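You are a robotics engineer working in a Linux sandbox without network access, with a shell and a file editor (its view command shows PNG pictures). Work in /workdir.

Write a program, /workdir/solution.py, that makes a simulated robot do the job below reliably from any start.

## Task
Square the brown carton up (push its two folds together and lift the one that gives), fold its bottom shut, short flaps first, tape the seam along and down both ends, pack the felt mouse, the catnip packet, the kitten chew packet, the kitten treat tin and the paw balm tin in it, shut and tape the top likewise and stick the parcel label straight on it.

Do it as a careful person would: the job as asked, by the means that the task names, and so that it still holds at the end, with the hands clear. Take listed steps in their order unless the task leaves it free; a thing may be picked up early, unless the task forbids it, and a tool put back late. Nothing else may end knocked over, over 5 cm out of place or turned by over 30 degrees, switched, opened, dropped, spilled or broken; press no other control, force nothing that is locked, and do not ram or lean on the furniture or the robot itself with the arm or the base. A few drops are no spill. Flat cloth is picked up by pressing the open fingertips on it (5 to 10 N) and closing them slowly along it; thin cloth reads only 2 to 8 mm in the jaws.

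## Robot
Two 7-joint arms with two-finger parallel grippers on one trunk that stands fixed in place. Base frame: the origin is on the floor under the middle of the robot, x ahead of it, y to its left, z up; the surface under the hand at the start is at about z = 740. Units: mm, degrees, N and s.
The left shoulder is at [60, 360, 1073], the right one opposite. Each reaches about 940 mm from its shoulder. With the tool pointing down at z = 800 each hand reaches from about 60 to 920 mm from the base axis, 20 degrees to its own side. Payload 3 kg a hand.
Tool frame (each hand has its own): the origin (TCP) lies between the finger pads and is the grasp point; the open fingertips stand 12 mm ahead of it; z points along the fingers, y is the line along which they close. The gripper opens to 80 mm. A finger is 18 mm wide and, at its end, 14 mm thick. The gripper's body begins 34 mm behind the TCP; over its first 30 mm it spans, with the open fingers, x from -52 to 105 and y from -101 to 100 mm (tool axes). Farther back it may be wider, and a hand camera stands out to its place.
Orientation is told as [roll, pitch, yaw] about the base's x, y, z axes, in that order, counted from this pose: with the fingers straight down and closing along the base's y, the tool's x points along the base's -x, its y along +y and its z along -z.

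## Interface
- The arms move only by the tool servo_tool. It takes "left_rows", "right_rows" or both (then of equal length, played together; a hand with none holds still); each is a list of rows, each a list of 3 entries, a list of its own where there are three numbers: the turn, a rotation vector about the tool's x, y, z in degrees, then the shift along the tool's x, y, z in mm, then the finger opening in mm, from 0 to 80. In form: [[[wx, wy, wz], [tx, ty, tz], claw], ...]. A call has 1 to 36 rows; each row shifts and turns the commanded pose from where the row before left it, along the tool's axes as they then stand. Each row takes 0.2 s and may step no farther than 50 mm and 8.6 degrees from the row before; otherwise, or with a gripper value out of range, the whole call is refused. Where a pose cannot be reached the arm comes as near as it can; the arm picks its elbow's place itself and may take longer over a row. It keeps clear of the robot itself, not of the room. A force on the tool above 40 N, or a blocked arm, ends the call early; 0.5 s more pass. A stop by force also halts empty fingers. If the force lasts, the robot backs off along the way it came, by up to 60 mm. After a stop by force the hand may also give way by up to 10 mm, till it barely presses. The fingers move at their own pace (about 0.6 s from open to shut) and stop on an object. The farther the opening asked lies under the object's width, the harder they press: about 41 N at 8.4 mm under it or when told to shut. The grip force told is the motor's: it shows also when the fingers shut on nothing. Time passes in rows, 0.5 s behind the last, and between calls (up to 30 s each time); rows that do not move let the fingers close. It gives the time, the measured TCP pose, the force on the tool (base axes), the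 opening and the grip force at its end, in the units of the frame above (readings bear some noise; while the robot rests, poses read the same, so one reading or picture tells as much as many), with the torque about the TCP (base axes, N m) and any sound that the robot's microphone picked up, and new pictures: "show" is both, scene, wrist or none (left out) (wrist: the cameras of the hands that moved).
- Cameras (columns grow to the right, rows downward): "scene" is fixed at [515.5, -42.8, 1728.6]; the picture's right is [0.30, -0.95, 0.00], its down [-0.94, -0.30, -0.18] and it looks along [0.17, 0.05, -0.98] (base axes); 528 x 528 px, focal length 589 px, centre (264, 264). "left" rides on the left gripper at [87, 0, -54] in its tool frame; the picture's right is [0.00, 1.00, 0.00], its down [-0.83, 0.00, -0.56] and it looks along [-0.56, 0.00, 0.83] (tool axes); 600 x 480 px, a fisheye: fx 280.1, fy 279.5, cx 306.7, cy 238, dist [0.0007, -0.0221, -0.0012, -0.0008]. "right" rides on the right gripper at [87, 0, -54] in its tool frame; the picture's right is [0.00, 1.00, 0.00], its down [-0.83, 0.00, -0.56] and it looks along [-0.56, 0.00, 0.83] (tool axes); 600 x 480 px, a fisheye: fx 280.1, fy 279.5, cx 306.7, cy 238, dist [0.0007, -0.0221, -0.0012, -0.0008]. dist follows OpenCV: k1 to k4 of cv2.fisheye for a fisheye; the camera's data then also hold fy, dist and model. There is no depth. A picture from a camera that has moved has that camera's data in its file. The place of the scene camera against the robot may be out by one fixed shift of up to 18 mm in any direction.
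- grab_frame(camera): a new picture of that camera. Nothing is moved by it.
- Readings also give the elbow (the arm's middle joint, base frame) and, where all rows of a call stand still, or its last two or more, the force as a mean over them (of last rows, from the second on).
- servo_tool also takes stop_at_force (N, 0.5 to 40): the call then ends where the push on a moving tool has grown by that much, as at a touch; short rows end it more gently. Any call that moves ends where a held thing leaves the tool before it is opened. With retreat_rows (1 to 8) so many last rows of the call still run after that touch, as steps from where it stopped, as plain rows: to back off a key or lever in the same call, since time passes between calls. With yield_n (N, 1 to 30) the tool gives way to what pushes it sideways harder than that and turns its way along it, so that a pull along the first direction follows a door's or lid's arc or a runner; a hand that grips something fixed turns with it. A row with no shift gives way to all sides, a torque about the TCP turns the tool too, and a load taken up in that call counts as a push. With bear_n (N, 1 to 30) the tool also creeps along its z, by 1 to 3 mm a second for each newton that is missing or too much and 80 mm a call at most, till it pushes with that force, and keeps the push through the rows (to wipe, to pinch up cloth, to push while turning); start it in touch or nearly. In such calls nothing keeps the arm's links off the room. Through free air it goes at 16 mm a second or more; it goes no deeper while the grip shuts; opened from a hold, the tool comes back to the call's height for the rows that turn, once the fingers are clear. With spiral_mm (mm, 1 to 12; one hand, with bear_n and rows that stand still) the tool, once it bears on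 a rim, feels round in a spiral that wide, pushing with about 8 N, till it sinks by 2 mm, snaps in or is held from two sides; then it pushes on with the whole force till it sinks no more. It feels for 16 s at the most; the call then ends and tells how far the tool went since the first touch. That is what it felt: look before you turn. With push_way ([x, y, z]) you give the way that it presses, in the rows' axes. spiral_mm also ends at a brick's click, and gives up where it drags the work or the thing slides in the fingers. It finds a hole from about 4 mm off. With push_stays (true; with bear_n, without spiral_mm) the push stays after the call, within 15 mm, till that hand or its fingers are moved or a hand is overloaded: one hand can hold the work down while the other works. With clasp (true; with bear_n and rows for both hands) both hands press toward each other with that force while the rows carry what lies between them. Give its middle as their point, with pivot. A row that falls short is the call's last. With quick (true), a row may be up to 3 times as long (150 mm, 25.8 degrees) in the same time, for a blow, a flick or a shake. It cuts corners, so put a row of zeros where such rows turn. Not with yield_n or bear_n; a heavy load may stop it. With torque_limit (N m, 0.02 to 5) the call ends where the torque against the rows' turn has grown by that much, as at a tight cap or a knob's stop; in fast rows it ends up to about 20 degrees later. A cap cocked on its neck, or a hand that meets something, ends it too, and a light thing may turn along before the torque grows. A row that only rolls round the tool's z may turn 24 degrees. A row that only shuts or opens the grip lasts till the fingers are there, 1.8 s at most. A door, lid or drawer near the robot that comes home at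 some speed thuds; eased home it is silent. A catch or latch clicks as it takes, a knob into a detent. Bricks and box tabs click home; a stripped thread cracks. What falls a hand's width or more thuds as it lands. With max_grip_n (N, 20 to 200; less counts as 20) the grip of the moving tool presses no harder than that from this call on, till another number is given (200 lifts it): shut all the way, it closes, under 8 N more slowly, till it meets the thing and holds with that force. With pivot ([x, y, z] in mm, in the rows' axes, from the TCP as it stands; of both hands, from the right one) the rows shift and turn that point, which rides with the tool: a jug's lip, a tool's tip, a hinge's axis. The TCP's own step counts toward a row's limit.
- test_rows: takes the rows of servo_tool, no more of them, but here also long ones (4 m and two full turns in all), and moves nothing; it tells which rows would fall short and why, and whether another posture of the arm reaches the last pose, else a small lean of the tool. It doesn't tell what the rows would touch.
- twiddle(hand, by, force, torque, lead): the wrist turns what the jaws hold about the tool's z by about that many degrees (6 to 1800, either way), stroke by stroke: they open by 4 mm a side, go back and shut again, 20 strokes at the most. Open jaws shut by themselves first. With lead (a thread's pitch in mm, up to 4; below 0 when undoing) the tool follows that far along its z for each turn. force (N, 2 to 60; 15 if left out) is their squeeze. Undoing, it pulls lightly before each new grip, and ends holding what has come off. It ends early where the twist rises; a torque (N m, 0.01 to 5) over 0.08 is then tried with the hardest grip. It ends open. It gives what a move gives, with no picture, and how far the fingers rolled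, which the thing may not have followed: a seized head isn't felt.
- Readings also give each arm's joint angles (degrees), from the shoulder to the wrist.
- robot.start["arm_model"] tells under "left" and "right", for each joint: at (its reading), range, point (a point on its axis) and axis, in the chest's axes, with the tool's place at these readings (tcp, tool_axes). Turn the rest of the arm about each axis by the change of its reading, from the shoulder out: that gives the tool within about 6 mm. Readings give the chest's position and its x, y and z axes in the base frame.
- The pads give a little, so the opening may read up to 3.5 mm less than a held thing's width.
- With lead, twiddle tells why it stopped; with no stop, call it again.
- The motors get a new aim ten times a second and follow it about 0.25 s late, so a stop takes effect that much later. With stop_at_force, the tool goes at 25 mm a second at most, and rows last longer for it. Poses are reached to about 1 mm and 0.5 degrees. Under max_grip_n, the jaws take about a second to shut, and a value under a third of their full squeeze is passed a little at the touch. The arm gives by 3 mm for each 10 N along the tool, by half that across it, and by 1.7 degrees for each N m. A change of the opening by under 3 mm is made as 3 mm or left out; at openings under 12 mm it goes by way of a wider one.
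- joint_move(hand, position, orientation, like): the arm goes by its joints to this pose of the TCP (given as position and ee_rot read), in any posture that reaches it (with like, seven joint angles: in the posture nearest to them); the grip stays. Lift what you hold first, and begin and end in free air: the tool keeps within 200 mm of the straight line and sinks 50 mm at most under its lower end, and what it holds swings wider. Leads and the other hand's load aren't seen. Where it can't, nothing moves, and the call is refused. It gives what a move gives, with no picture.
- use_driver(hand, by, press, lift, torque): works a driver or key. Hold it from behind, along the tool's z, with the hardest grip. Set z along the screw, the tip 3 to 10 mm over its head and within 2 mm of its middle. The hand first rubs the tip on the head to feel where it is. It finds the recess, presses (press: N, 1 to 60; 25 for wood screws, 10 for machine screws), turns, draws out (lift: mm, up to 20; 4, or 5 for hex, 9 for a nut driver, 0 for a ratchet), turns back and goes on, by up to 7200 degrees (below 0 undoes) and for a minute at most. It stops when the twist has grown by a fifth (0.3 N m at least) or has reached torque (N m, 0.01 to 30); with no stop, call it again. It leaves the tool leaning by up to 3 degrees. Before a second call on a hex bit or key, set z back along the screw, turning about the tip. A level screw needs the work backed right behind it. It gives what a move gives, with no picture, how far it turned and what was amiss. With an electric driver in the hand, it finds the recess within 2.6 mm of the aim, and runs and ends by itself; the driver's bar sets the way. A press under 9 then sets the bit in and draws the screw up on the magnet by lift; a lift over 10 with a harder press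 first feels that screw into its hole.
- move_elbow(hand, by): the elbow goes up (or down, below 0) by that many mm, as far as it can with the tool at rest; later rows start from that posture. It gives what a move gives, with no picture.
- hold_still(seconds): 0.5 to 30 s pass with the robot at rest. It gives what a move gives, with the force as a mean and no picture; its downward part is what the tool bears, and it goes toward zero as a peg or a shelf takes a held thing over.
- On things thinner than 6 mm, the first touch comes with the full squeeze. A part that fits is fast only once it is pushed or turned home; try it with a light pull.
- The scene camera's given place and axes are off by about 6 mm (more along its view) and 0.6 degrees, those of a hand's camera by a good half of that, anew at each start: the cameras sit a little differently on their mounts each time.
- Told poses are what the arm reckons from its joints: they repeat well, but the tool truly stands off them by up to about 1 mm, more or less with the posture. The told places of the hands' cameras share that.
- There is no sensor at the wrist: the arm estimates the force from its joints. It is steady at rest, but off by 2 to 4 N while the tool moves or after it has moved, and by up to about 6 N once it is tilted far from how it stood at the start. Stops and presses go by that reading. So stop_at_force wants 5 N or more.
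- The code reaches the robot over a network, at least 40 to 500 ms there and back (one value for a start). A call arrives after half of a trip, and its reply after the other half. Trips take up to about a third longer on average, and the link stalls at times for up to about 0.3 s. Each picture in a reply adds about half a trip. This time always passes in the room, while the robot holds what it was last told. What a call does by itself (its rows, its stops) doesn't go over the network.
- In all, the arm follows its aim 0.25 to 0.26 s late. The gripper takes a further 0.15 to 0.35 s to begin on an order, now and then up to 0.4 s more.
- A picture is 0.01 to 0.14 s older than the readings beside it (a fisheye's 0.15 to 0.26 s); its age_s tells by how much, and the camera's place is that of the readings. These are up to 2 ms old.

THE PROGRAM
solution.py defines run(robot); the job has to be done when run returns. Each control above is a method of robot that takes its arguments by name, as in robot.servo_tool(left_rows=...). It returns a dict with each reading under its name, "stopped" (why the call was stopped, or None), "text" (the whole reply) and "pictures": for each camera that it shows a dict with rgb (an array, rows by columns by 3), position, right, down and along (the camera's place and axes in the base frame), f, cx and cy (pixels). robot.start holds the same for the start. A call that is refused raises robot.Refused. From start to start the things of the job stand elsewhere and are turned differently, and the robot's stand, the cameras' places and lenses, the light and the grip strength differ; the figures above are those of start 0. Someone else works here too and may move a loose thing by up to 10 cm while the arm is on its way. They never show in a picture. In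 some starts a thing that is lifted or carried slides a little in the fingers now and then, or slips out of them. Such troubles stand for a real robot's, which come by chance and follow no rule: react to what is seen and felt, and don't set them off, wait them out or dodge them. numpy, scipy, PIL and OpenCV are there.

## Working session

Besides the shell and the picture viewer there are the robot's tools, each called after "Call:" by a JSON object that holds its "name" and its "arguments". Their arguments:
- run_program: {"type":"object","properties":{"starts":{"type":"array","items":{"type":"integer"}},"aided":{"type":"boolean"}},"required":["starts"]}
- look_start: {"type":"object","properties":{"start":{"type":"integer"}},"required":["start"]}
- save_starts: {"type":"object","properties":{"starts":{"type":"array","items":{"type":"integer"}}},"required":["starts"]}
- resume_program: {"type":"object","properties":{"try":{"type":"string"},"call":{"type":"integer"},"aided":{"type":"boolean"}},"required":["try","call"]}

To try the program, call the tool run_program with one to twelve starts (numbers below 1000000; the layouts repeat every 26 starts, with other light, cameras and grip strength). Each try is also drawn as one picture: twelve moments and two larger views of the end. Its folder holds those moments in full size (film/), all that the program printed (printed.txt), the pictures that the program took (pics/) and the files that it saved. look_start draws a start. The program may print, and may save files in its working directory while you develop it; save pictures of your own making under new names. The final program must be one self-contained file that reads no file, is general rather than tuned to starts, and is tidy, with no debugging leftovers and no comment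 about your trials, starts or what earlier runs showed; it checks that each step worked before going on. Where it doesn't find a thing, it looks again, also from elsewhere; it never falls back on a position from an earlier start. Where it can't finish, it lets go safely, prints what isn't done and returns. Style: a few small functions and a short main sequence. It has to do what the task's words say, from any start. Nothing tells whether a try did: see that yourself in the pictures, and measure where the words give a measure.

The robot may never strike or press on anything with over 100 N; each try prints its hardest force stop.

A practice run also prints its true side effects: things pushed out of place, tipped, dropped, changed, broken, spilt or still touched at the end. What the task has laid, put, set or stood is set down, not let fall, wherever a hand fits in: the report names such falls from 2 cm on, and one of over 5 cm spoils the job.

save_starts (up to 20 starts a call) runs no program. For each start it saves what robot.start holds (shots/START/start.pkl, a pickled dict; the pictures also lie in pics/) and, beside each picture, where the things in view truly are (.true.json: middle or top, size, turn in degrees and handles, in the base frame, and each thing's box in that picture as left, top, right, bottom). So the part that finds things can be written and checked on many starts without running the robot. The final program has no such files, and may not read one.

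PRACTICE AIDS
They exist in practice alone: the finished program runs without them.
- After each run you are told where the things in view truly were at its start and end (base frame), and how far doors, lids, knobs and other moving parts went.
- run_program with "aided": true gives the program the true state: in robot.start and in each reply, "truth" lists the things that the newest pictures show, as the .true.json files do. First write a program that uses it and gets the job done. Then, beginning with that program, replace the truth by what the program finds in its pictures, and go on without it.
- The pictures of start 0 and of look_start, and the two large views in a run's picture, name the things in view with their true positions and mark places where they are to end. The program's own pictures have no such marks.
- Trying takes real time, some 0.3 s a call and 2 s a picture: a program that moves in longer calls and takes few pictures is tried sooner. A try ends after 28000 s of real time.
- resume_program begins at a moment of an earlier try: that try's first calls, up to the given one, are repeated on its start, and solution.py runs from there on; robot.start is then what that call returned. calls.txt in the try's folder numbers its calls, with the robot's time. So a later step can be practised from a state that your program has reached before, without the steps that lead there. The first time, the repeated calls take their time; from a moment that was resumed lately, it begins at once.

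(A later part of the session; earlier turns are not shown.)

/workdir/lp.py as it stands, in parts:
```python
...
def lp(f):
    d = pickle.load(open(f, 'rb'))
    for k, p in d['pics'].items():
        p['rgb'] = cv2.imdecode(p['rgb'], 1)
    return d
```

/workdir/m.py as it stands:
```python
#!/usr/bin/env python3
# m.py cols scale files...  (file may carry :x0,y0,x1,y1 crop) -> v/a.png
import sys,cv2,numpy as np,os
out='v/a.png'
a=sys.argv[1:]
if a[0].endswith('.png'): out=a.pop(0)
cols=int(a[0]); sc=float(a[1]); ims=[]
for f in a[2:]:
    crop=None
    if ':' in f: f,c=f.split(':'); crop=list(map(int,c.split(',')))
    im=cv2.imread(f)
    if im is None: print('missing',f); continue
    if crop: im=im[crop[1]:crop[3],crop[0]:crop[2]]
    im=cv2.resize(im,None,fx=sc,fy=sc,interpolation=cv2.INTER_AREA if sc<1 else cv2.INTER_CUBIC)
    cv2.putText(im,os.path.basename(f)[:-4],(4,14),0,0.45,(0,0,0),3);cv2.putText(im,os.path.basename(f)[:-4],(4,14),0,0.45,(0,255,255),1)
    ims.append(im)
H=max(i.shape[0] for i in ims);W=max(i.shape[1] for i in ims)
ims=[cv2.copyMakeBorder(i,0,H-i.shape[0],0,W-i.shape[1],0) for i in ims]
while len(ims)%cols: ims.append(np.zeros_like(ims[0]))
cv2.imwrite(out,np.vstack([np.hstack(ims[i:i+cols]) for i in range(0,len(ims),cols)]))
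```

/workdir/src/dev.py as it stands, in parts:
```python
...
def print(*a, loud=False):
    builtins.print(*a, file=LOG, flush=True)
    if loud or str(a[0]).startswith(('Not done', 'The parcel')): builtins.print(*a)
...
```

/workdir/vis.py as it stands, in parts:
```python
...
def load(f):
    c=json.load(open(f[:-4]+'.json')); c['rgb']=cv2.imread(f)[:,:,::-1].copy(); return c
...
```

```bash
cd /workdir && for s in 42 49 51 46 44 31; do echo == $s; grep -E "SEE.*mouse|choice" runs/079_start$s/log.txt | head -8; done; cat pv.py; cat lp.py; cat ev.py | head -40
```

```text
== 42
SEE 22 #199 t=462 felt mouse [644. 124.   0.] q0.17 err [17.  5.] 
   choice [  0  20   5 -10] -10 [644. 124. 775.] 25
SEE 23 #203 t=472 felt mouse [649. 118.   0.] q0.00 err [22. -1.] 
   choice [  0  30   5 -10] -9 [649. 118. 775.] 25
SEE 26 #223 t=512 felt mouse [645. 124.   0.] q0.16 err [18.  5.] 
   choice [  0  30   5 -10] -9 [645. 124. 775.] 25
SEE 27 #227 t=522 felt mouse [649. 119.   0.] q0.00 err [22.  0.] 
   choice [180   0  -5   0] -12 [649. 119. 775.] 25
== 49
SEE 21 #191 t=393 felt mouse [680. 173.   0.] q0.18 err [19.  0.] 
   choice [180 -20   0   0] 5 [680. 173. 775.] 25
SEE 22 #195 t=397 felt mouse [678. 173.   0.] q0.00 err [17.  0.] 
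   choice [180 -20   0   0] 5 [678. 173. 775.] 25
SEE 25 #218 t=434 felt mouse None q0.18 err  
SEE 26 #220 t=438 felt mouse [622.  205.    8.1] q0.00 err [18.  4.] 
   choice [  0  30   0 -40] -9 [622. 205. 775.] 25
SEE 27 #224 t=444 felt mouse [621.7 204.2   8.1] q0.00 err [17.7  3.2] 
== 51
SEE 20 #184 t=365 felt mouse [682. 174.   0.] q0.19 err [21.  1.] 
   choice [180 -20   0   0] 5 [682. 174. 775.] 25
SEE 21 #188 t=369 felt mouse [680. 174.   0.] q0.00 err [19.  1.] 
   choice [180 -20   0   0] 5 [680. 174. 775.] 25
SEE 24 #211 t=403 felt mouse [619. 170.   0.] q0.18 err [28.  2.] 
   choice [180 -30   0 -40] -7 [619. 170. 775.] 25
SEE 25 #215 t=408 felt mouse [613. 168.   0.] q0.00 err [22.  0.] 
   choice [180  30  -5  12] -8 [613. 168. 775.] 25
== 46
== 44
SEE 21 #184 t=387 felt mouse [682. 174.   0.] q0.20 err [21.  1.] 
   choice [180 -20   0   0] 5 [682. 174. 775.] 25
SEE 22 #188 t=391 felt mouse [680. 173.   0.] q0.00 err [19.  0.] 
   choice [180 -20   0   0] 5 [680. 173. 775.] 25
   choice [180   0   0   0] 11 [837.8 313.1 782. ] 32
   choice [180   0   0   0] 10 [836.4 312.1 782. ] 32
   choice [180   0  10  12] 8 [753.  315.3 784. ] 34
   choice [ 0  0 10 12] 8 [752.6 313.4 784. ] 34
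== 31
SEE 21 #190 t=381 felt mouse [734. 127.   0.] q0.17 err [17.  0.] 
   choice [180 -20   0   0] 4 [734. 127. 775.] 25
SEE 22 #194 t=385 felt mouse [732.9 126.6  -2.6] q0.00 err [15.9 -0.4] 
   choice [180 -20   0   0] 5 [732.9 126.6 775. ] 25
   choice [180  30   0  25] 9 [888.9 265.6 782. ] 32
   choice [180  30 -10  12] 4 [894.8 263.  782. ] 32
   choice [ 0  0 10 12] 8 [806.1 267.5 784. ] 34
   choice [ 0  0 10 12] 9 [807.1 269.6 784. ] 34
#!/usr/bin/env python3
# pv.py cols scale run:num:cam[:crop] ... -> v/a.png
import sys,os
from lp import *
fs=[]
for a in sys.argv[3:]:
    r,n,c,*crop=a.split(':'); f=glob.glob('runs/%s/v%03d_*.pkl'%(r.replace('_','_start'),int(n)))[0]
    o='v/%s_%s%s.png'%(r,n,c); cv2.imwrite(o,lp(f)['pics'][{'l':'left','r':'right','s':'scene'}[c]]['rgb'][...,::-1]); fs.append(o+''.join(':'+k for k in crop))
os.system('python3 m.py %s %s %s'%(sys.argv[1],sys.argv[2],' '.join(fs)))
import pickle, cv2, numpy as np, glob
def lp(f):
    d = pickle.load(open(f, 'rb'))
    for k, p in d['pics'].items():
        p['rgb'] = cv2.imdecode(p['rgb'], 1)
    return d
import sys
for f in ('a_base','b_eyes'): exec(open('src/%s.py'%f).read())
from lp import *
import vis, time
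np.set_printoptions(precision=1, suppress=True, linewidth=200)
def draw(view, model, numbers, crop=None, sc=1, col=(0,255,0), im=None):
    if im is None: im=cv2.resize(view.lens['rgb'],None,fx=sc,fy=sc,interpolation=cv2.INTER_CUBIC)
    edges,blocks=model(*numbers)
    for a,b in edges:
        P=a+np.linspace(0,1,int(np.linalg.norm(b-a)/(4/sc))+2)[:,None]*(b-a)
        for p in view.project(P)[view.sees(P,blocks)]:
            x,y=((p+.5)*sc-.5).round().astype(int); im[y:y+1+(sc<1.5),x:x+1+(sc<1.5)]=col
    if crop: im=im[int(crop[1]*sc):int(crop[3]*sc),int(crop[0]*sc):int(crop[2]*sc)]
    return im
CARD, FLAP, HALF_L, HALF_W, DEEP = 3.6, 86.5, 111.8, 86.8, 91.0
def calib(V):
    r=[fit([v],lambda *n:(apply(v.tool,pads(*n)[0]),()),(0,0,0),(5,5,5)) for v in V]
    return max(r,key=lambda a:a[1])[0]
def tbox(T):
    """true x, y, yaw, skew, rim, flaps of a standing carton"""
    c=T['brown carton']; yaw=(c['yaw']+90)%180-90; F=level(*c['centre'],yaw)
    W={k.split()[2]:apply(inverse(F),e['centre']) for k,e in T.items() if k.endswith('wall')}
    if 'back' in W: sk=np.degrees(np.arcsin(W['back'][0]/170)); 
    elif W: w=next(iter(W.values())); sk=np.degrees(np.arcsin((w[0]-np.sign(w[0])*111.8)/85))
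    else: sk=0
    mid=apply(F,(85*sin(sk),85*cos(sk)+1.8,0))
    return np.array([*mid[:2],yaw,sk]),c['centre'][2]+45.5
def tflaps(T):
    return {''.join(w[0] for w in k.split()[2:4]):int(e['now']) for k,e in T.items() if k.endswith('flap') and 'now' in e}
```

```bash
cd /workdir && python3 pv.py 3 0.9 079_49:21:l 079_49:26:l 079_49:27:l 079_51:24:l 079_42:22:l 079_42:23:l; sed -n '/STEP.*mouse/,$p' runs/079_start49/log.txt | head -30 | cut -c1-220; python3 - <<'E'
from lp import *
for r,n in (('49',21),('49',26),('51',24),('42',22)):
    d=lp(glob.glob('runs/079_start%s/v%03d_*'%(r,n))[0])
    print(r,n)
    for k,e in d['truth'].items():
        if 'carton' in k: continue
        print('  ',k,e.get('centre'),e.get('size'),e.get('yaw'))
E
```

```text
STEP #186 t=383 pack the felt mouse
SEE 21 #191 t=393 felt mouse [680. 173.   0.] q0.18 err [19.  0.] 
   choice [180 -20   0   0] 5 [680. 173. 775.] 25
SEE 22 #195 t=397 felt mouse [678. 173.   0.] q0.00 err [17.  0.] 
   choice [180 -20   0   0] 5 [678. 173. 775.] 25
   grip 0.0 23.2
FAILED #200 t=407 the felt mouse is not well in the fingers | pick:1088 < pack:1153
end #200 t=407 l[678.4 173.6 767.5] F[ 1.7 -1.1 -0.6] w0 q[ 12  43   4 103  -6  34   1] r[ 640.4 -479.2 1080. ] F[-0.6  2.7  2.7] w0 q[  -2    7  -10  108    2   64 -103]
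SEE 23 #203 t=407 failed None q0.00 err  
While trying to pack the felt mouse: the felt mouse is not well in the fingers.
STEP #210 t=421 pack the felt mouse
SEE 24 #213 t=427 carton [ 580.6 -110.9  -19.    -1.8   -0.4    0.4   -1.3  -28.3] q0.18 err [-0.3  1.3  1.   0.9] bt-29 fb90 ft0 lt0 rt0 
   packed
   in box felt mouse [] []
SEE 25 #218 t=434 felt mouse None q0.18 err  
SEE 26 #220 t=438 felt mouse [622.  205.    8.1] q0.00 err [18.  4.] 
   choice [  0  30   0 -40] -9 [622. 205. 775.] 25
SEE 27 #224 t=444 felt mouse [621.7 204.2   8.1] q0.00 err [17.7  3.2] 
   choice [  0  30   0 -40] -9 [621.7 204.2 775. ] 25
FAILED #227 t=448 the hand met something on its way to the felt mouse | pick:1082 < pack:1153
end #227 t=448 l[607.3 193.6 789.4] F[0.3 1.4 0.7] w50 q[ 15  32   7 123 -88  37 -42] r[ 639.9 -480.5 1079.2] F[-0.6  2.   0.8] w14 q[  -3    7   -9  108    1   64 -102]
SEE 28 #230 t=448 failed None q0.00 err  
While trying to pack the felt mouse: the hand met something on its way to the felt mouse.
STEP #235 t=461 pack the felt mouse
SEE 29 #238 t=469 carton [ 580.8 -110.5  -19.8   -2.4   -0.7   -0.3   -1.5  -28.5] q0.18 err [-0.2  1.7  0.2  0.3] bt-29 fb90 ft0 lt0 rb89 rt0 
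   packed
   in box felt mouse [] []
SEE 30 #243 t=476 felt mouse None q0.18 err  
SEE 31 #245 t=480 felt mouse [622.  205.1   8.1] q0.00 err [18.   4.1] 
   choice [  0  30   0 -40] -9 [622.  205.1 775. ] 25
49 21
   felt mouse [661.0, 173.0, 762.0] [85.0, 28.0, 25.0] 0.0
   catnip packet [836.0, 313.0, 766.0] [84.0, 44.0, 32.0] -88.0
   kitten chew packet [752.0, 315.0, 767.0] [74.0, 50.0, 34.0] -93.0
   kitten treat tin [836.0, 193.0, 771.0] [50.0, 50.0, 42.0] -90.0
   paw balm tin [756.0, 215.0, 764.0] [42.0, 42.0, 28.0] -90.0
   parcel label [583.0, 297.0, 825.0] [76.0, 114.0, 0.0] -90.0
   goods board [700.0, 255.0, 745.0] [220.0, 340.0, 10.0] -90.0
   label feeder [609.0, 297.0, 787.0] [120.0, 118.0, 75.0] -90.0
   blue tape gun [690.0, -419.0, 779.0] [307.0, 125.0, 58.0] 12.0
   tape gun board [697.0, -418.0, 745.0] [160.0, 340.0, 10.0] -81.0
49 26
   felt mouse [604.0, 201.0, 762.0] [85.0, 28.0, 25.0] 8.0
   catnip packet [836.0, 313.0, 766.0] [84.0, 44.0, 32.0] -88.0
   kitten chew packet [752.0, 315.0, 767.0] [74.0, 50.0, 34.0] -93.0
   kitten treat tin [836.0, 193.0, 771.0] [50.0, 50.0, 42.0] -90.0
   paw balm tin [756.0, 215.0, 764.0] [42.0, 42.0, 28.0] -90.0
   parcel label [583.0, 297.0, 825.0] [76.0, 114.0, 0.0] -90.0
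   label feeder [609.0, 297.0, 787.0] [120.0, 118.0, 75.0] -90.0
   goods board [700.0, 255.0, 745.0] [220.0, 340.0, 10.0] -90.0
   blue tape gun [690.0, -419.0, 779.0] [307.0, 125.0, 58.0] 12.0
51 24
   catnip packet [836.0, 313.0, 766.0] [84.0, 44.0, 32.0] -88.0
   kitten treat tin [836.0, 193.0, 771.0] [50.0, 50.0, 42.0] -90.0
   paw balm tin [756.0, 215.0, 764.0] [42.0, 42.0, 28.0] -90.0
   parcel label [583.0, 297.0, 825.0] [76.0, 114.0, 0.0] -90.0
   felt mouse [591.0, 168.0, 762.0] [85.0, 28.0, 25.0] 0.0
   kitten chew packet [752.0, 315.0, 767.0] [74.0, 50.0, 34.0] -93.0
   goods board [700.0, 255.0, 745.0] [220.0, 340.0, 10.0] -90.0
   label feeder [609.0, 297.0, 787.0] [120.0, 118.0, 75.0] -90.0
   blue tape gun [654.0, -442.0, 779.0] [307.0, 125.0, 58.0] 2.0
   tape gun board [664.0, -443.0, 745.0] [160.0, 340.0, 10.0] -90.0
42 22
   felt mouse [627.0, 119.0, 762.0] [85.0, 28.0, 25.0] 0.0
   catnip packet [886.0, 263.0, 766.0] [84.0, 44.0, 32.0] -88.0
   kitten chew packet [802.0, 265.0, 767.0] [74.0, 50.0, 34.0] -93.0
   kitten treat tin [886.0, 143.0, 771.0] [50.0, 50.0, 42.0] -90.0
   paw balm tin [806.0, 165.0, 764.0] [42.0, 42.0, 28.0] -90.0
   parcel label [633.0, 247.0, 825.0] [76.0, 114.0, 0.0] -90.0
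   label feeder [659.0, 247.0, 787.0] [120.0, 118.0, 75.0] -90.0
   goods board [750.0, 205.0, 745.0] [220.0, 340.0, 10.0] -90.0
   blue tape gun [719.0, -432.0, 779.0] [307.0, 125.0, 58.0] -6.0
   tape gun board [728.0, -435.0, 745.0] [160.0, 340.0, 10.0] -98.0
```

View /workdir/v/a.png

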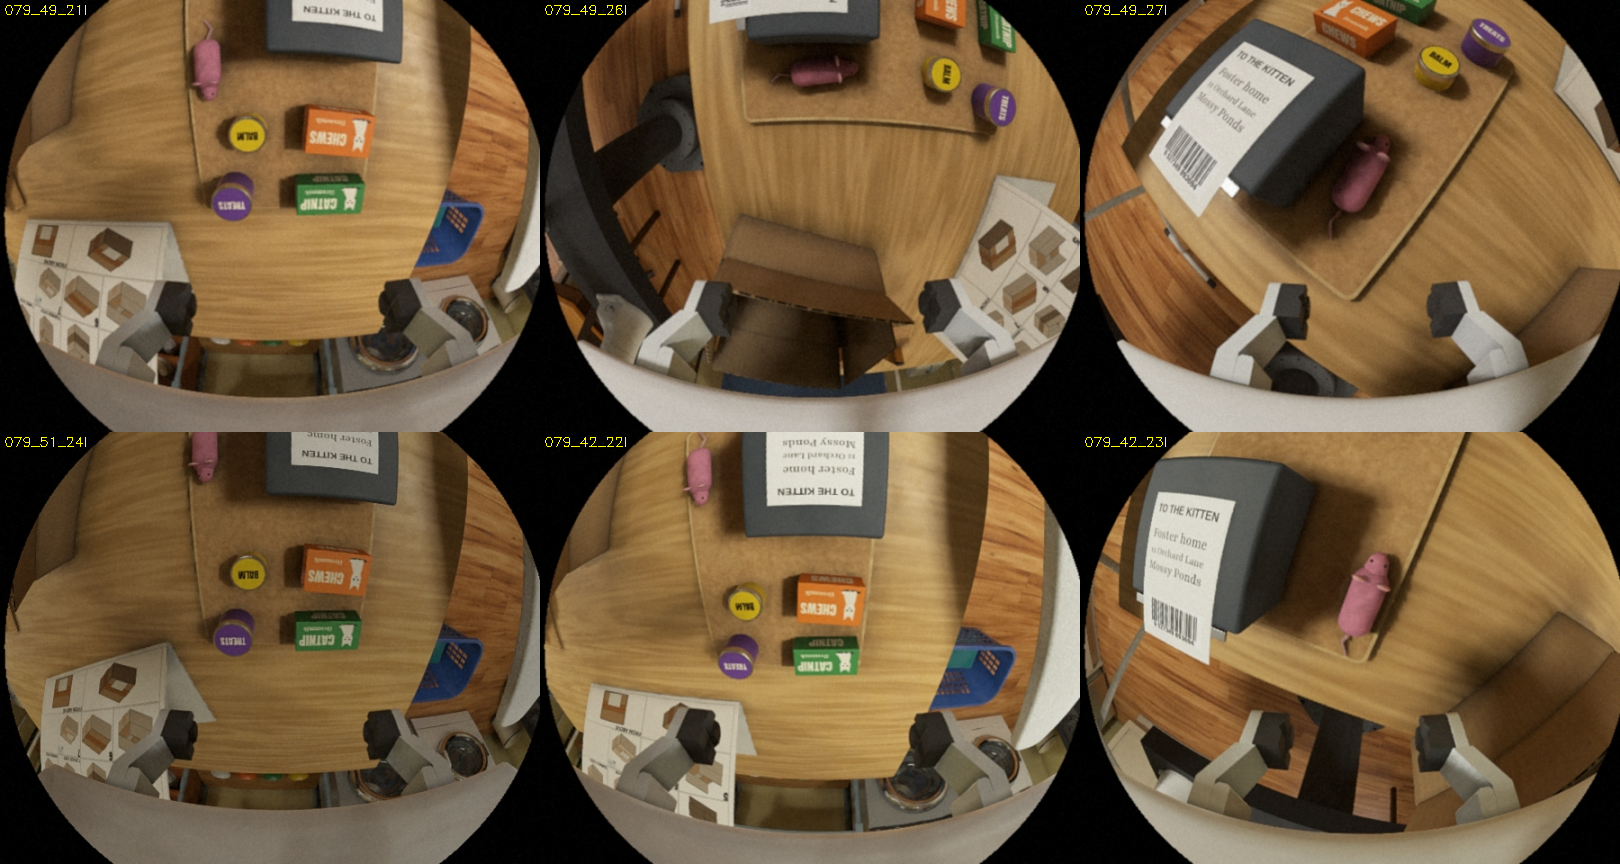

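```bash
cd /workdir && cat k23.py; grep -E "roller|hold|STEP.*tape|FAILED|NOTE" runs/079_start31/log.txt | cut -c1-150 | awk '/STEP/||/-1[2-6][0-9]\.[0-9]? +-|\[-1[2-6][0-9] /||/FAILED/||/NOTE/' | head -60; echo; sed -n '/STEP.*its top/,$p' runs/079_start50/log.txt | cut -c1-230 | head -30
```

```text
from lp import *
import re
seen={}
for f in sorted(glob.glob('runs/07*/v*.pkl')):
    s=int(re.search(r'start(\d+)',f).group(1))%26
    if s in seen: continue
    e=pickle.load(open(f,'rb'))['truth'].get('carton leaflet')
    if e: seen[s]=e
for s in sorted(seen): print(s,seen[s]['centre'],seen[s]['size'],seen[s]['yaw'],seen[s].get('tilt'))
STEP #57 t=123 shut and tape its bottom
  roller [-135.6  -14.    52. ] [-1.1 -0.2  3.1] F [ 0.6 -3.  -2.1] [-0.29, 0.37, 0.19] w 22.0  rip [168  -7]
  roller [-131.6  -15.    52. ] [-1.   0.   3.2] F [ 0.6 -1.2 -2.1] [-0.41, 0.3, 0.15] w 22.0  [168  -8]
  roller [-131.6  -15.    52. ] [-1.4 -0.1  3. ] F [ 0.6 -1.3 -2. ] [-0.41, 0.3, 0.15] w 22.0  [168  -8]
  roller [-129.1  -15.5   52. ] [-1.4  0.3  2.3] F [-0.9 -1.2 -1. ] [-0.6, 0.45, 0.02] w 22.0  [168  -8]
  roller [-126.6  -16.    52. ] [-3.2  0.1  1.6] F [-2.3  0.  -1.2] [-0.45, 0.48, 0.05] w 22.0  [168  -8]
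  roller [-125.   -16.5   52. ] [-4.4  0.4  0.6] F [-3.7 -0.6 -0.4] [-0.58, 0.66, 0.07] w 22.0  rip [168  -8]
  roller [-124.6  -23.5   52. ] [-3.9  0.8  1. ] F [-4.1 -0.3  0.8] [-0.34, 0.79, 0.08] w 22.0  [168  -9]
  roller [-123.7  -30.5   52. ] [-4.9  0.2  1.2] F [-4.4  1.1  0.8] [-0.38, 0.86, 0.22] w 22.0  [168 -10]
  roller [-123.7  -37.5   52. ] [-4.9  0.5  1.2] F [-4.2 -0.7  1.4] [-0.39, 0.78, 0.32] w 22.0  [168 -12]
  roller [-123.7  -42.    52. ] [-4.4  0.3  0.5] F [-3.6 -0.6 -0.2] [-0.34, 0.94, 0.12] w 22.0  rip [168 -13]
   #136 NOTE heard: snap
STEP #337 t=636 shut and tape its top
  roller [-135.6  -14.    52. ] [-0.  -0.5  1. ] F [-0.6 -2.6 -1.2] [-0.45, 0.13, 0.08] w 22.0  [169 -35]
  roller [-131.6  -15.    52. ] [-0.  -1.3  1.1] F [ 0.1 -2.  -1.9] [-0.53, 0.39, 0.03] w 22.0  [168 -36]
  roller [-131.6  -15.    52. ] [-0.2 -1.2  1.1] F [ 0. -2. -2.] [-0.53, 0.39, 0.03] w 22.0  [168 -36]
  roller [-129.1  -15.5   52. ] [-0.5 -1.2  1. ] F [ 0.7 -1.5 -1.7] [-0.53, 0.46, 0.12] w 22.0  [168 -36]
  roller [-126.6  -16.    52. ] [-1.1 -0.2  0.7] F [ 0.5 -1.5 -1.7] [-0.56, 0.37, 0.26] w 22.0  [168 -36]
  roller [-124.1  -16.5   52. ] [-2.8 -0.2 -0.6] F [-2.4 -0.5 -1.7] [-0.46, 0.66, 0.08] w 22.0  [168 -36]
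  roller [-123.1  -17.    52. ] [-3.4 -0.2 -1.3] F [-3.8 -1.3 -1.2] [-0.38, 0.75, 0.14] w 22.0  rip [168 -36]
  roller [-122.6  -24.    52. ] [-3.8 -0.  -0.7] F [-3.2 -0.6  0.4] [-0.32, 0.74, 0.26] w 22.0  [168 -37]
  roller [-122.6  -31.    52. ] [-3.6  0.2  0.1] F [-3.1 -0.9 -0.9] [-0.29, 0.5, 0.24] w 22.0  [167 -39]
  roller [-122.3  -38.    52. ] [-3.7  0.  -0.8] F [-3.3  0.6  0.4] [-0.32, 0.67, 0.24] w 22.0  [167 -41]
  roller [-122.2  -42.    52. ] [-3.4 -0.2 -0.9] F [-4.9  0.   0.6] [-0.37, 0.68, 0.18] w 22.0  rip [167 -42]
   #420 NOTE heard: snap

STEP #328 t=610 shut and tape its top
SEE 41 #330 t=616 carton [ 587.3 -120.8  -19.2   -1.7   -1.4   -1.4   -2.2  -29.9] q0.22 err [-1.1  1.2 -0.2  0.3] bb90 bt-29 ft-1 lt-1 rb89 rt-1 
SEE 42 #335 t=631 carton [ 585.1 -120.2  -19.1   -2.    56.    -3.4   -1.7  -30. ] q0.22 err [-0.4  0.9 -0.1 -0.1] bt-29 ft-1 lb89 lt-1 rt55 
SEE 43 #341 t=646 carton [ 587.8 -119.4  -18.6   -2.1   55.2   55.4   -2.2  -30.3] q0.26 err [-0.6  0.3 -0.6 -0.4] bb90 bt-29 ft-1 lt55 rt55 
SEE 44 #348 t=663 carton [ 588.9 -123.2  -19.6   -2.2   82.9   87.8   33.9  -30.4] q0.27 err [-0.1 -1.  -0.6 -0.5] bt-29 fb90 ft34 lb89 lt88 rt82 
SEE 45 #350 t=667 carton [ 590.9 -120.3  -18.2   -2.3   90.2   89.2   87.2  -29.3] q0.29 err [ 1.2  0.2 -0.2 -0.1] bb90 bt-29 fb90 ft90 lb89 lt89 rt89 
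shut #353 t=675 l[512.7 -97.3 846.7] F[-0.1  1.3  9.8] w51 r[ 664.3 -183.1  849.6] F[0.3 1.5 9.7] w0
SEE 46 #357 t=679 carton [ 588.3 -123.5  -16.8   -2.4   83.4   87.8   88.4   88.2] q0.18 err [-0.7 -0.5  0.2 -0. ] bb90 bt90 fb90 ft89 rb89 rt89 
SEE 47 #360 t=682 carton [ 585.1 -111.1  -17.1   -2.    89.5   89.7   87.6   88. ] q0.21 err [-0.9 -1.1 -0.1  0.4] bb90 bt90 fb90 ft89 rb89 rt89 
SEE 48 #362 t=685 tape gun [ 837.7 -503.2    0.2] q0.31 err  
SEE 49 #364 t=687 tape gun [ 840.7 -502.1    0.8] q0.31 err [-0.5  0.3] 
   #371 NOTE stopped in row 24 (right hand): the force on the tool passed its limit at 40 N (the readings are from after the stop); the commanded pose is now the measured one
FAILED #371 t=703 stopped in row 24 (right hand): the force on the tool passed its limit at 40 N (the readin | move:147 < go:152 < tape_seam:911 < shut_and_tape:955
end #371 t=703 l[510.1 -83.7 849.5] F[0.6 2.3 4.6] w51 q[ 45  31   0 109   0  39  26] r[ 870.1 -190.   903.2] F[-0.2  0.8 -2.2] w22 q[ -6  75  12  44  75  76 108]
SEE 50 #374 t=703 failed None q0.00 err  
While trying to shut and tape its top: stopped in row 24 (right hand): the force on the tool passed its limit at 40 N (the readings are from after the stop); the commanded pose is now the measured one.
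   #379 NOTE right hand out of reach, approached as far as the arm can: row 4 (row 4: the arm is stretched; short by 8.0 mm and 4.0 degrees)
   #381 NOTE right hand out of reach, approached as far as the arm can: row 2 (row 2: the arm is stretched; short by 16.0 mm and 8.0 degrees)
Not done: shut and tape its top, stick the label on.
```

```bash
cd /workdir && cat kin.py | head -70; grep -n -B8 -A8 FAILED runs/079_start29/log.txt | tail -40 | cut -c1-230
```

```text
import numpy as np, pickle
from scipy.spatial.transform import Rotation as Rot
AM=pickle.load(open('/workdir/shots/0/start.pkl','rb'))['arm_model']
CH=np.array([0,0,1073.])
def skew(a): return np.array([[0,-a[2],a[1]],[a[2],0,-a[0]],[-a[1],a[0],0]])
class Arm:
    def __init__(s,h):
        m=AM[h]; s.at=np.array(m['at']); s.rng=np.array(m['range']); s.pt=np.array(m['point'])+CH; s.ax=np.array(m['axis']); s.ax/=np.linalg.norm(s.ax,axis=1)[:,None]
        s.tcp=np.array(m['tcp'])+CH; u,_,vt=np.linalg.svd(np.array(m['tool_axes']).T); s.R=u@vt; s.K=[skew(a) for a in s.ax]; s.K2=[k@k for k in s.K]
    def fk(s,q):
        R=np.eye(3);t=np.zeros(3);P=[];A=[]
        for i,d in enumerate(np.radians(q-s.at)):
            P.append(R@s.pt[i]+t);A.append(R@s.ax[i])
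            E=np.eye(3)+np.sin(d)*s.K[i]+(1-np.cos(d))*s.K2[i]
            t=t+R@(s.pt[i]-E@s.pt[i]);R=R@E
        return R@s.tcp+t,R@s.R,np.array(P),np.array(A)
    def ik(s,p,R,q0,it=60,centre=0.0):
        q=np.array(q0,float); mid=s.rng.mean(1); half=(s.rng[:,1]-s.rng[:,0])/2
        for k in range(it):
            a,B,P,A=s.fk(q); e=np.r_[(p-a)/300,Rot.from_matrix(R@B.T).as_rotvec()]
            if np.linalg.norm(e)<2e-4 and (centre==0 or k>it-10): break
            J=np.vstack([np.cross(A,a-P).T/300,A.T]); Ji=J.T@np.linalg.inv(J@J.T+1e-4*np.eye(6))
            dq=Ji@e
            if centre and k<it-10: dq+=(np.eye(7)-Ji@J)@(-centre*((q-mid)/half)**5)
            dq=np.degrees(dq); dq*=min(1,15/(np.abs(dq).max()+1e-9)); q=np.clip(q+dq,s.rng[:,0],s.rng[:,1])
        a,B,P,A=s.fk(q)
        return q,np.linalg.norm(p-a)+300*Rot.from_matrix(R@B.T).magnitude()
    def margin(s,q): return min((q-s.rng[:,0]).min(),(s.rng[:,1]-q).min())
ARM={h:Arm(h) for h in ('left','right')}
if __name__=='__main__':
    print(ARM['left'].fk(np.array([11.2, 46.9, 11.5, 100.0, -14.8, 34.7, -58.5]))[:2]); print(ARM['right'].fk(np.array([3.2, 38.7, 0.7, 112.5, -1.1, 28.5, -85.3]))[:2])
178-  roller [-126.9  -16.    52. ] [-3.2 -1.1  1.1] F [-0.2 -0.1 -4.1] [0.43, 0.53, -0.05] w 22.1  [166 -51]
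179-  roller [-126.1  -23.    52. ] [-3.  -0.9  1.2] F [-0.9 -0.2 -2.5] [0.24, 0.38, 0.19] w 22.1  [166 -50]
180-  roller [-125.2  -30.    52. ] [-3.  -1.1  1.1] F [-0.5  0.9 -3.4] [0.61, 0.31, -0.01] w 22.4  [166 -50]
181-  roller [-124.3  -37.    52. ] [-3.2 -1.4  1.2] F [-1.8  0.6 -3.7] [0.51, 0.48, -0.02] w 22.4  rip [166 -49]
182-  roller [-123.6  -42.    52. ] [-2.8 -1.3  0.8] F [-1.   1.2 -3.6] [0.43, 0.4, -0.08] w 22.4  [166 -48]
183-   #419 NOTE heard: snap
184-  roller [-161.6   35.    10.  -105. ] [ 1.4 -1.4  1.8] F [ 2.7 -0.2 -5.6] [0.28, -0.03, 0.0] w 22.1  snap [156 -35]
185-   #423 NOTE right hand out of reach, approached as far as the arm can: row 1 (row 1: joint 5, 6 at its end (1 is at the shoulder); short by 12.0 mm and 8.0 degrees)
186:FAILED #423 t=816 a pose was out of reach | move:147 < put_gun_back:869 < shut_and_tape:956
187-end #423 t=816 l[692.8  79.5 943.1] F[0.2 0.3 0.3] w50 q[ 12  33  14  91  -9  57 -82] r[ 495.8 -271.8 1111.6] F[ 2.3 -0.6 -4.9] w22 q[ 92 -81 -77 126 164 -33 -60]
188-SEE 51 #426 t=816 failed None q0.00 err  
189-While trying to shut and tape its top: a pose was out of reach.
190-   #431 NOTE right hand out of reach, approached as far as the arm can: row 1 (row 1: joint 5, 6 at its end (1 is at the shoulder); short by 11.0 mm and 7.0 degrees)
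191-   #433 NOTE right hand out of reach, approached as far as the arm can: row 1 (row 1: joint 5, 6 at its end (1 is at the shoulder); short by 11.0 mm and 7.0 degrees)
192-Not done: shut and tape its top, stick the label on.
```

```bash
cd /workdir && python3 k23.py; ls shots | tr '\n' ' '; python3 - <<'E'
import json,glob
for s in sorted(glob.glob('shots/*'),key=lambda s:int(s.split('/')[1])):
    for f in glob.glob(s+'/pics/*.true.json'):
        d=json.load(open(f))
        d=d if isinstance(d,list) else d.get('things',d)
        for e in d:
            if 'leaflet' in e['name']: print(s,f[-20:],e['centre'],e['size'],e['yaw']); break
E
```

```text
0 [997.0, -78.0, 873.0] [420.0, 193.0, 265.0] -93.0 0
2 [1020.0, -144.0, 873.0] [420.0, 193.0, 265.0] -96.0 0
3 [1030.0, 12.0, 873.0] [420.0, 193.0, 265.0] -86.0 0
4 [1000.0, -93.0, 873.0] [420.0, 193.0, 265.0] -82.0 0
5 [1060.0, -147.0, 873.0] [420.0, 193.0, 265.0] -88.0 0
6 [1056.0, -64.0, 873.0] [420.0, 193.0, 265.0] -109.0 0
15 [999.0, -8.0, 873.0] [420.0, 193.0, 265.0] -91.0 0
16 [1104.0, -97.0, 873.0] [420.0, 193.0, 265.0] -90.0 0
17 [1067.0, -78.0, 873.0] [420.0, 193.0, 265.0] -94.0 0
18 [1050.0, -39.0, 873.0] [420.0, 193.0, 265.0] -81.0 0
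19 [1039.0, 7.0, 873.0] [420.0, 193.0, 265.0] -95.0 0
20 [1040.0, -50.0, 873.0] [420.0, 193.0, 265.0] -104.0 0
21 [1016.0, 6.0, 873.0] [420.0, 193.0, 265.0] -84.0 0
24 [961.0, -132.0, 873.0] [420.0, 193.0, 265.0] -87.0 0
0 1 10 104 11 12 13 130 14 15 156 16 17 18 182 19 2 20 208 21 22 23 234 24 25 26 260 286 3 312 4 5 52 6 7 78 8 9 
```

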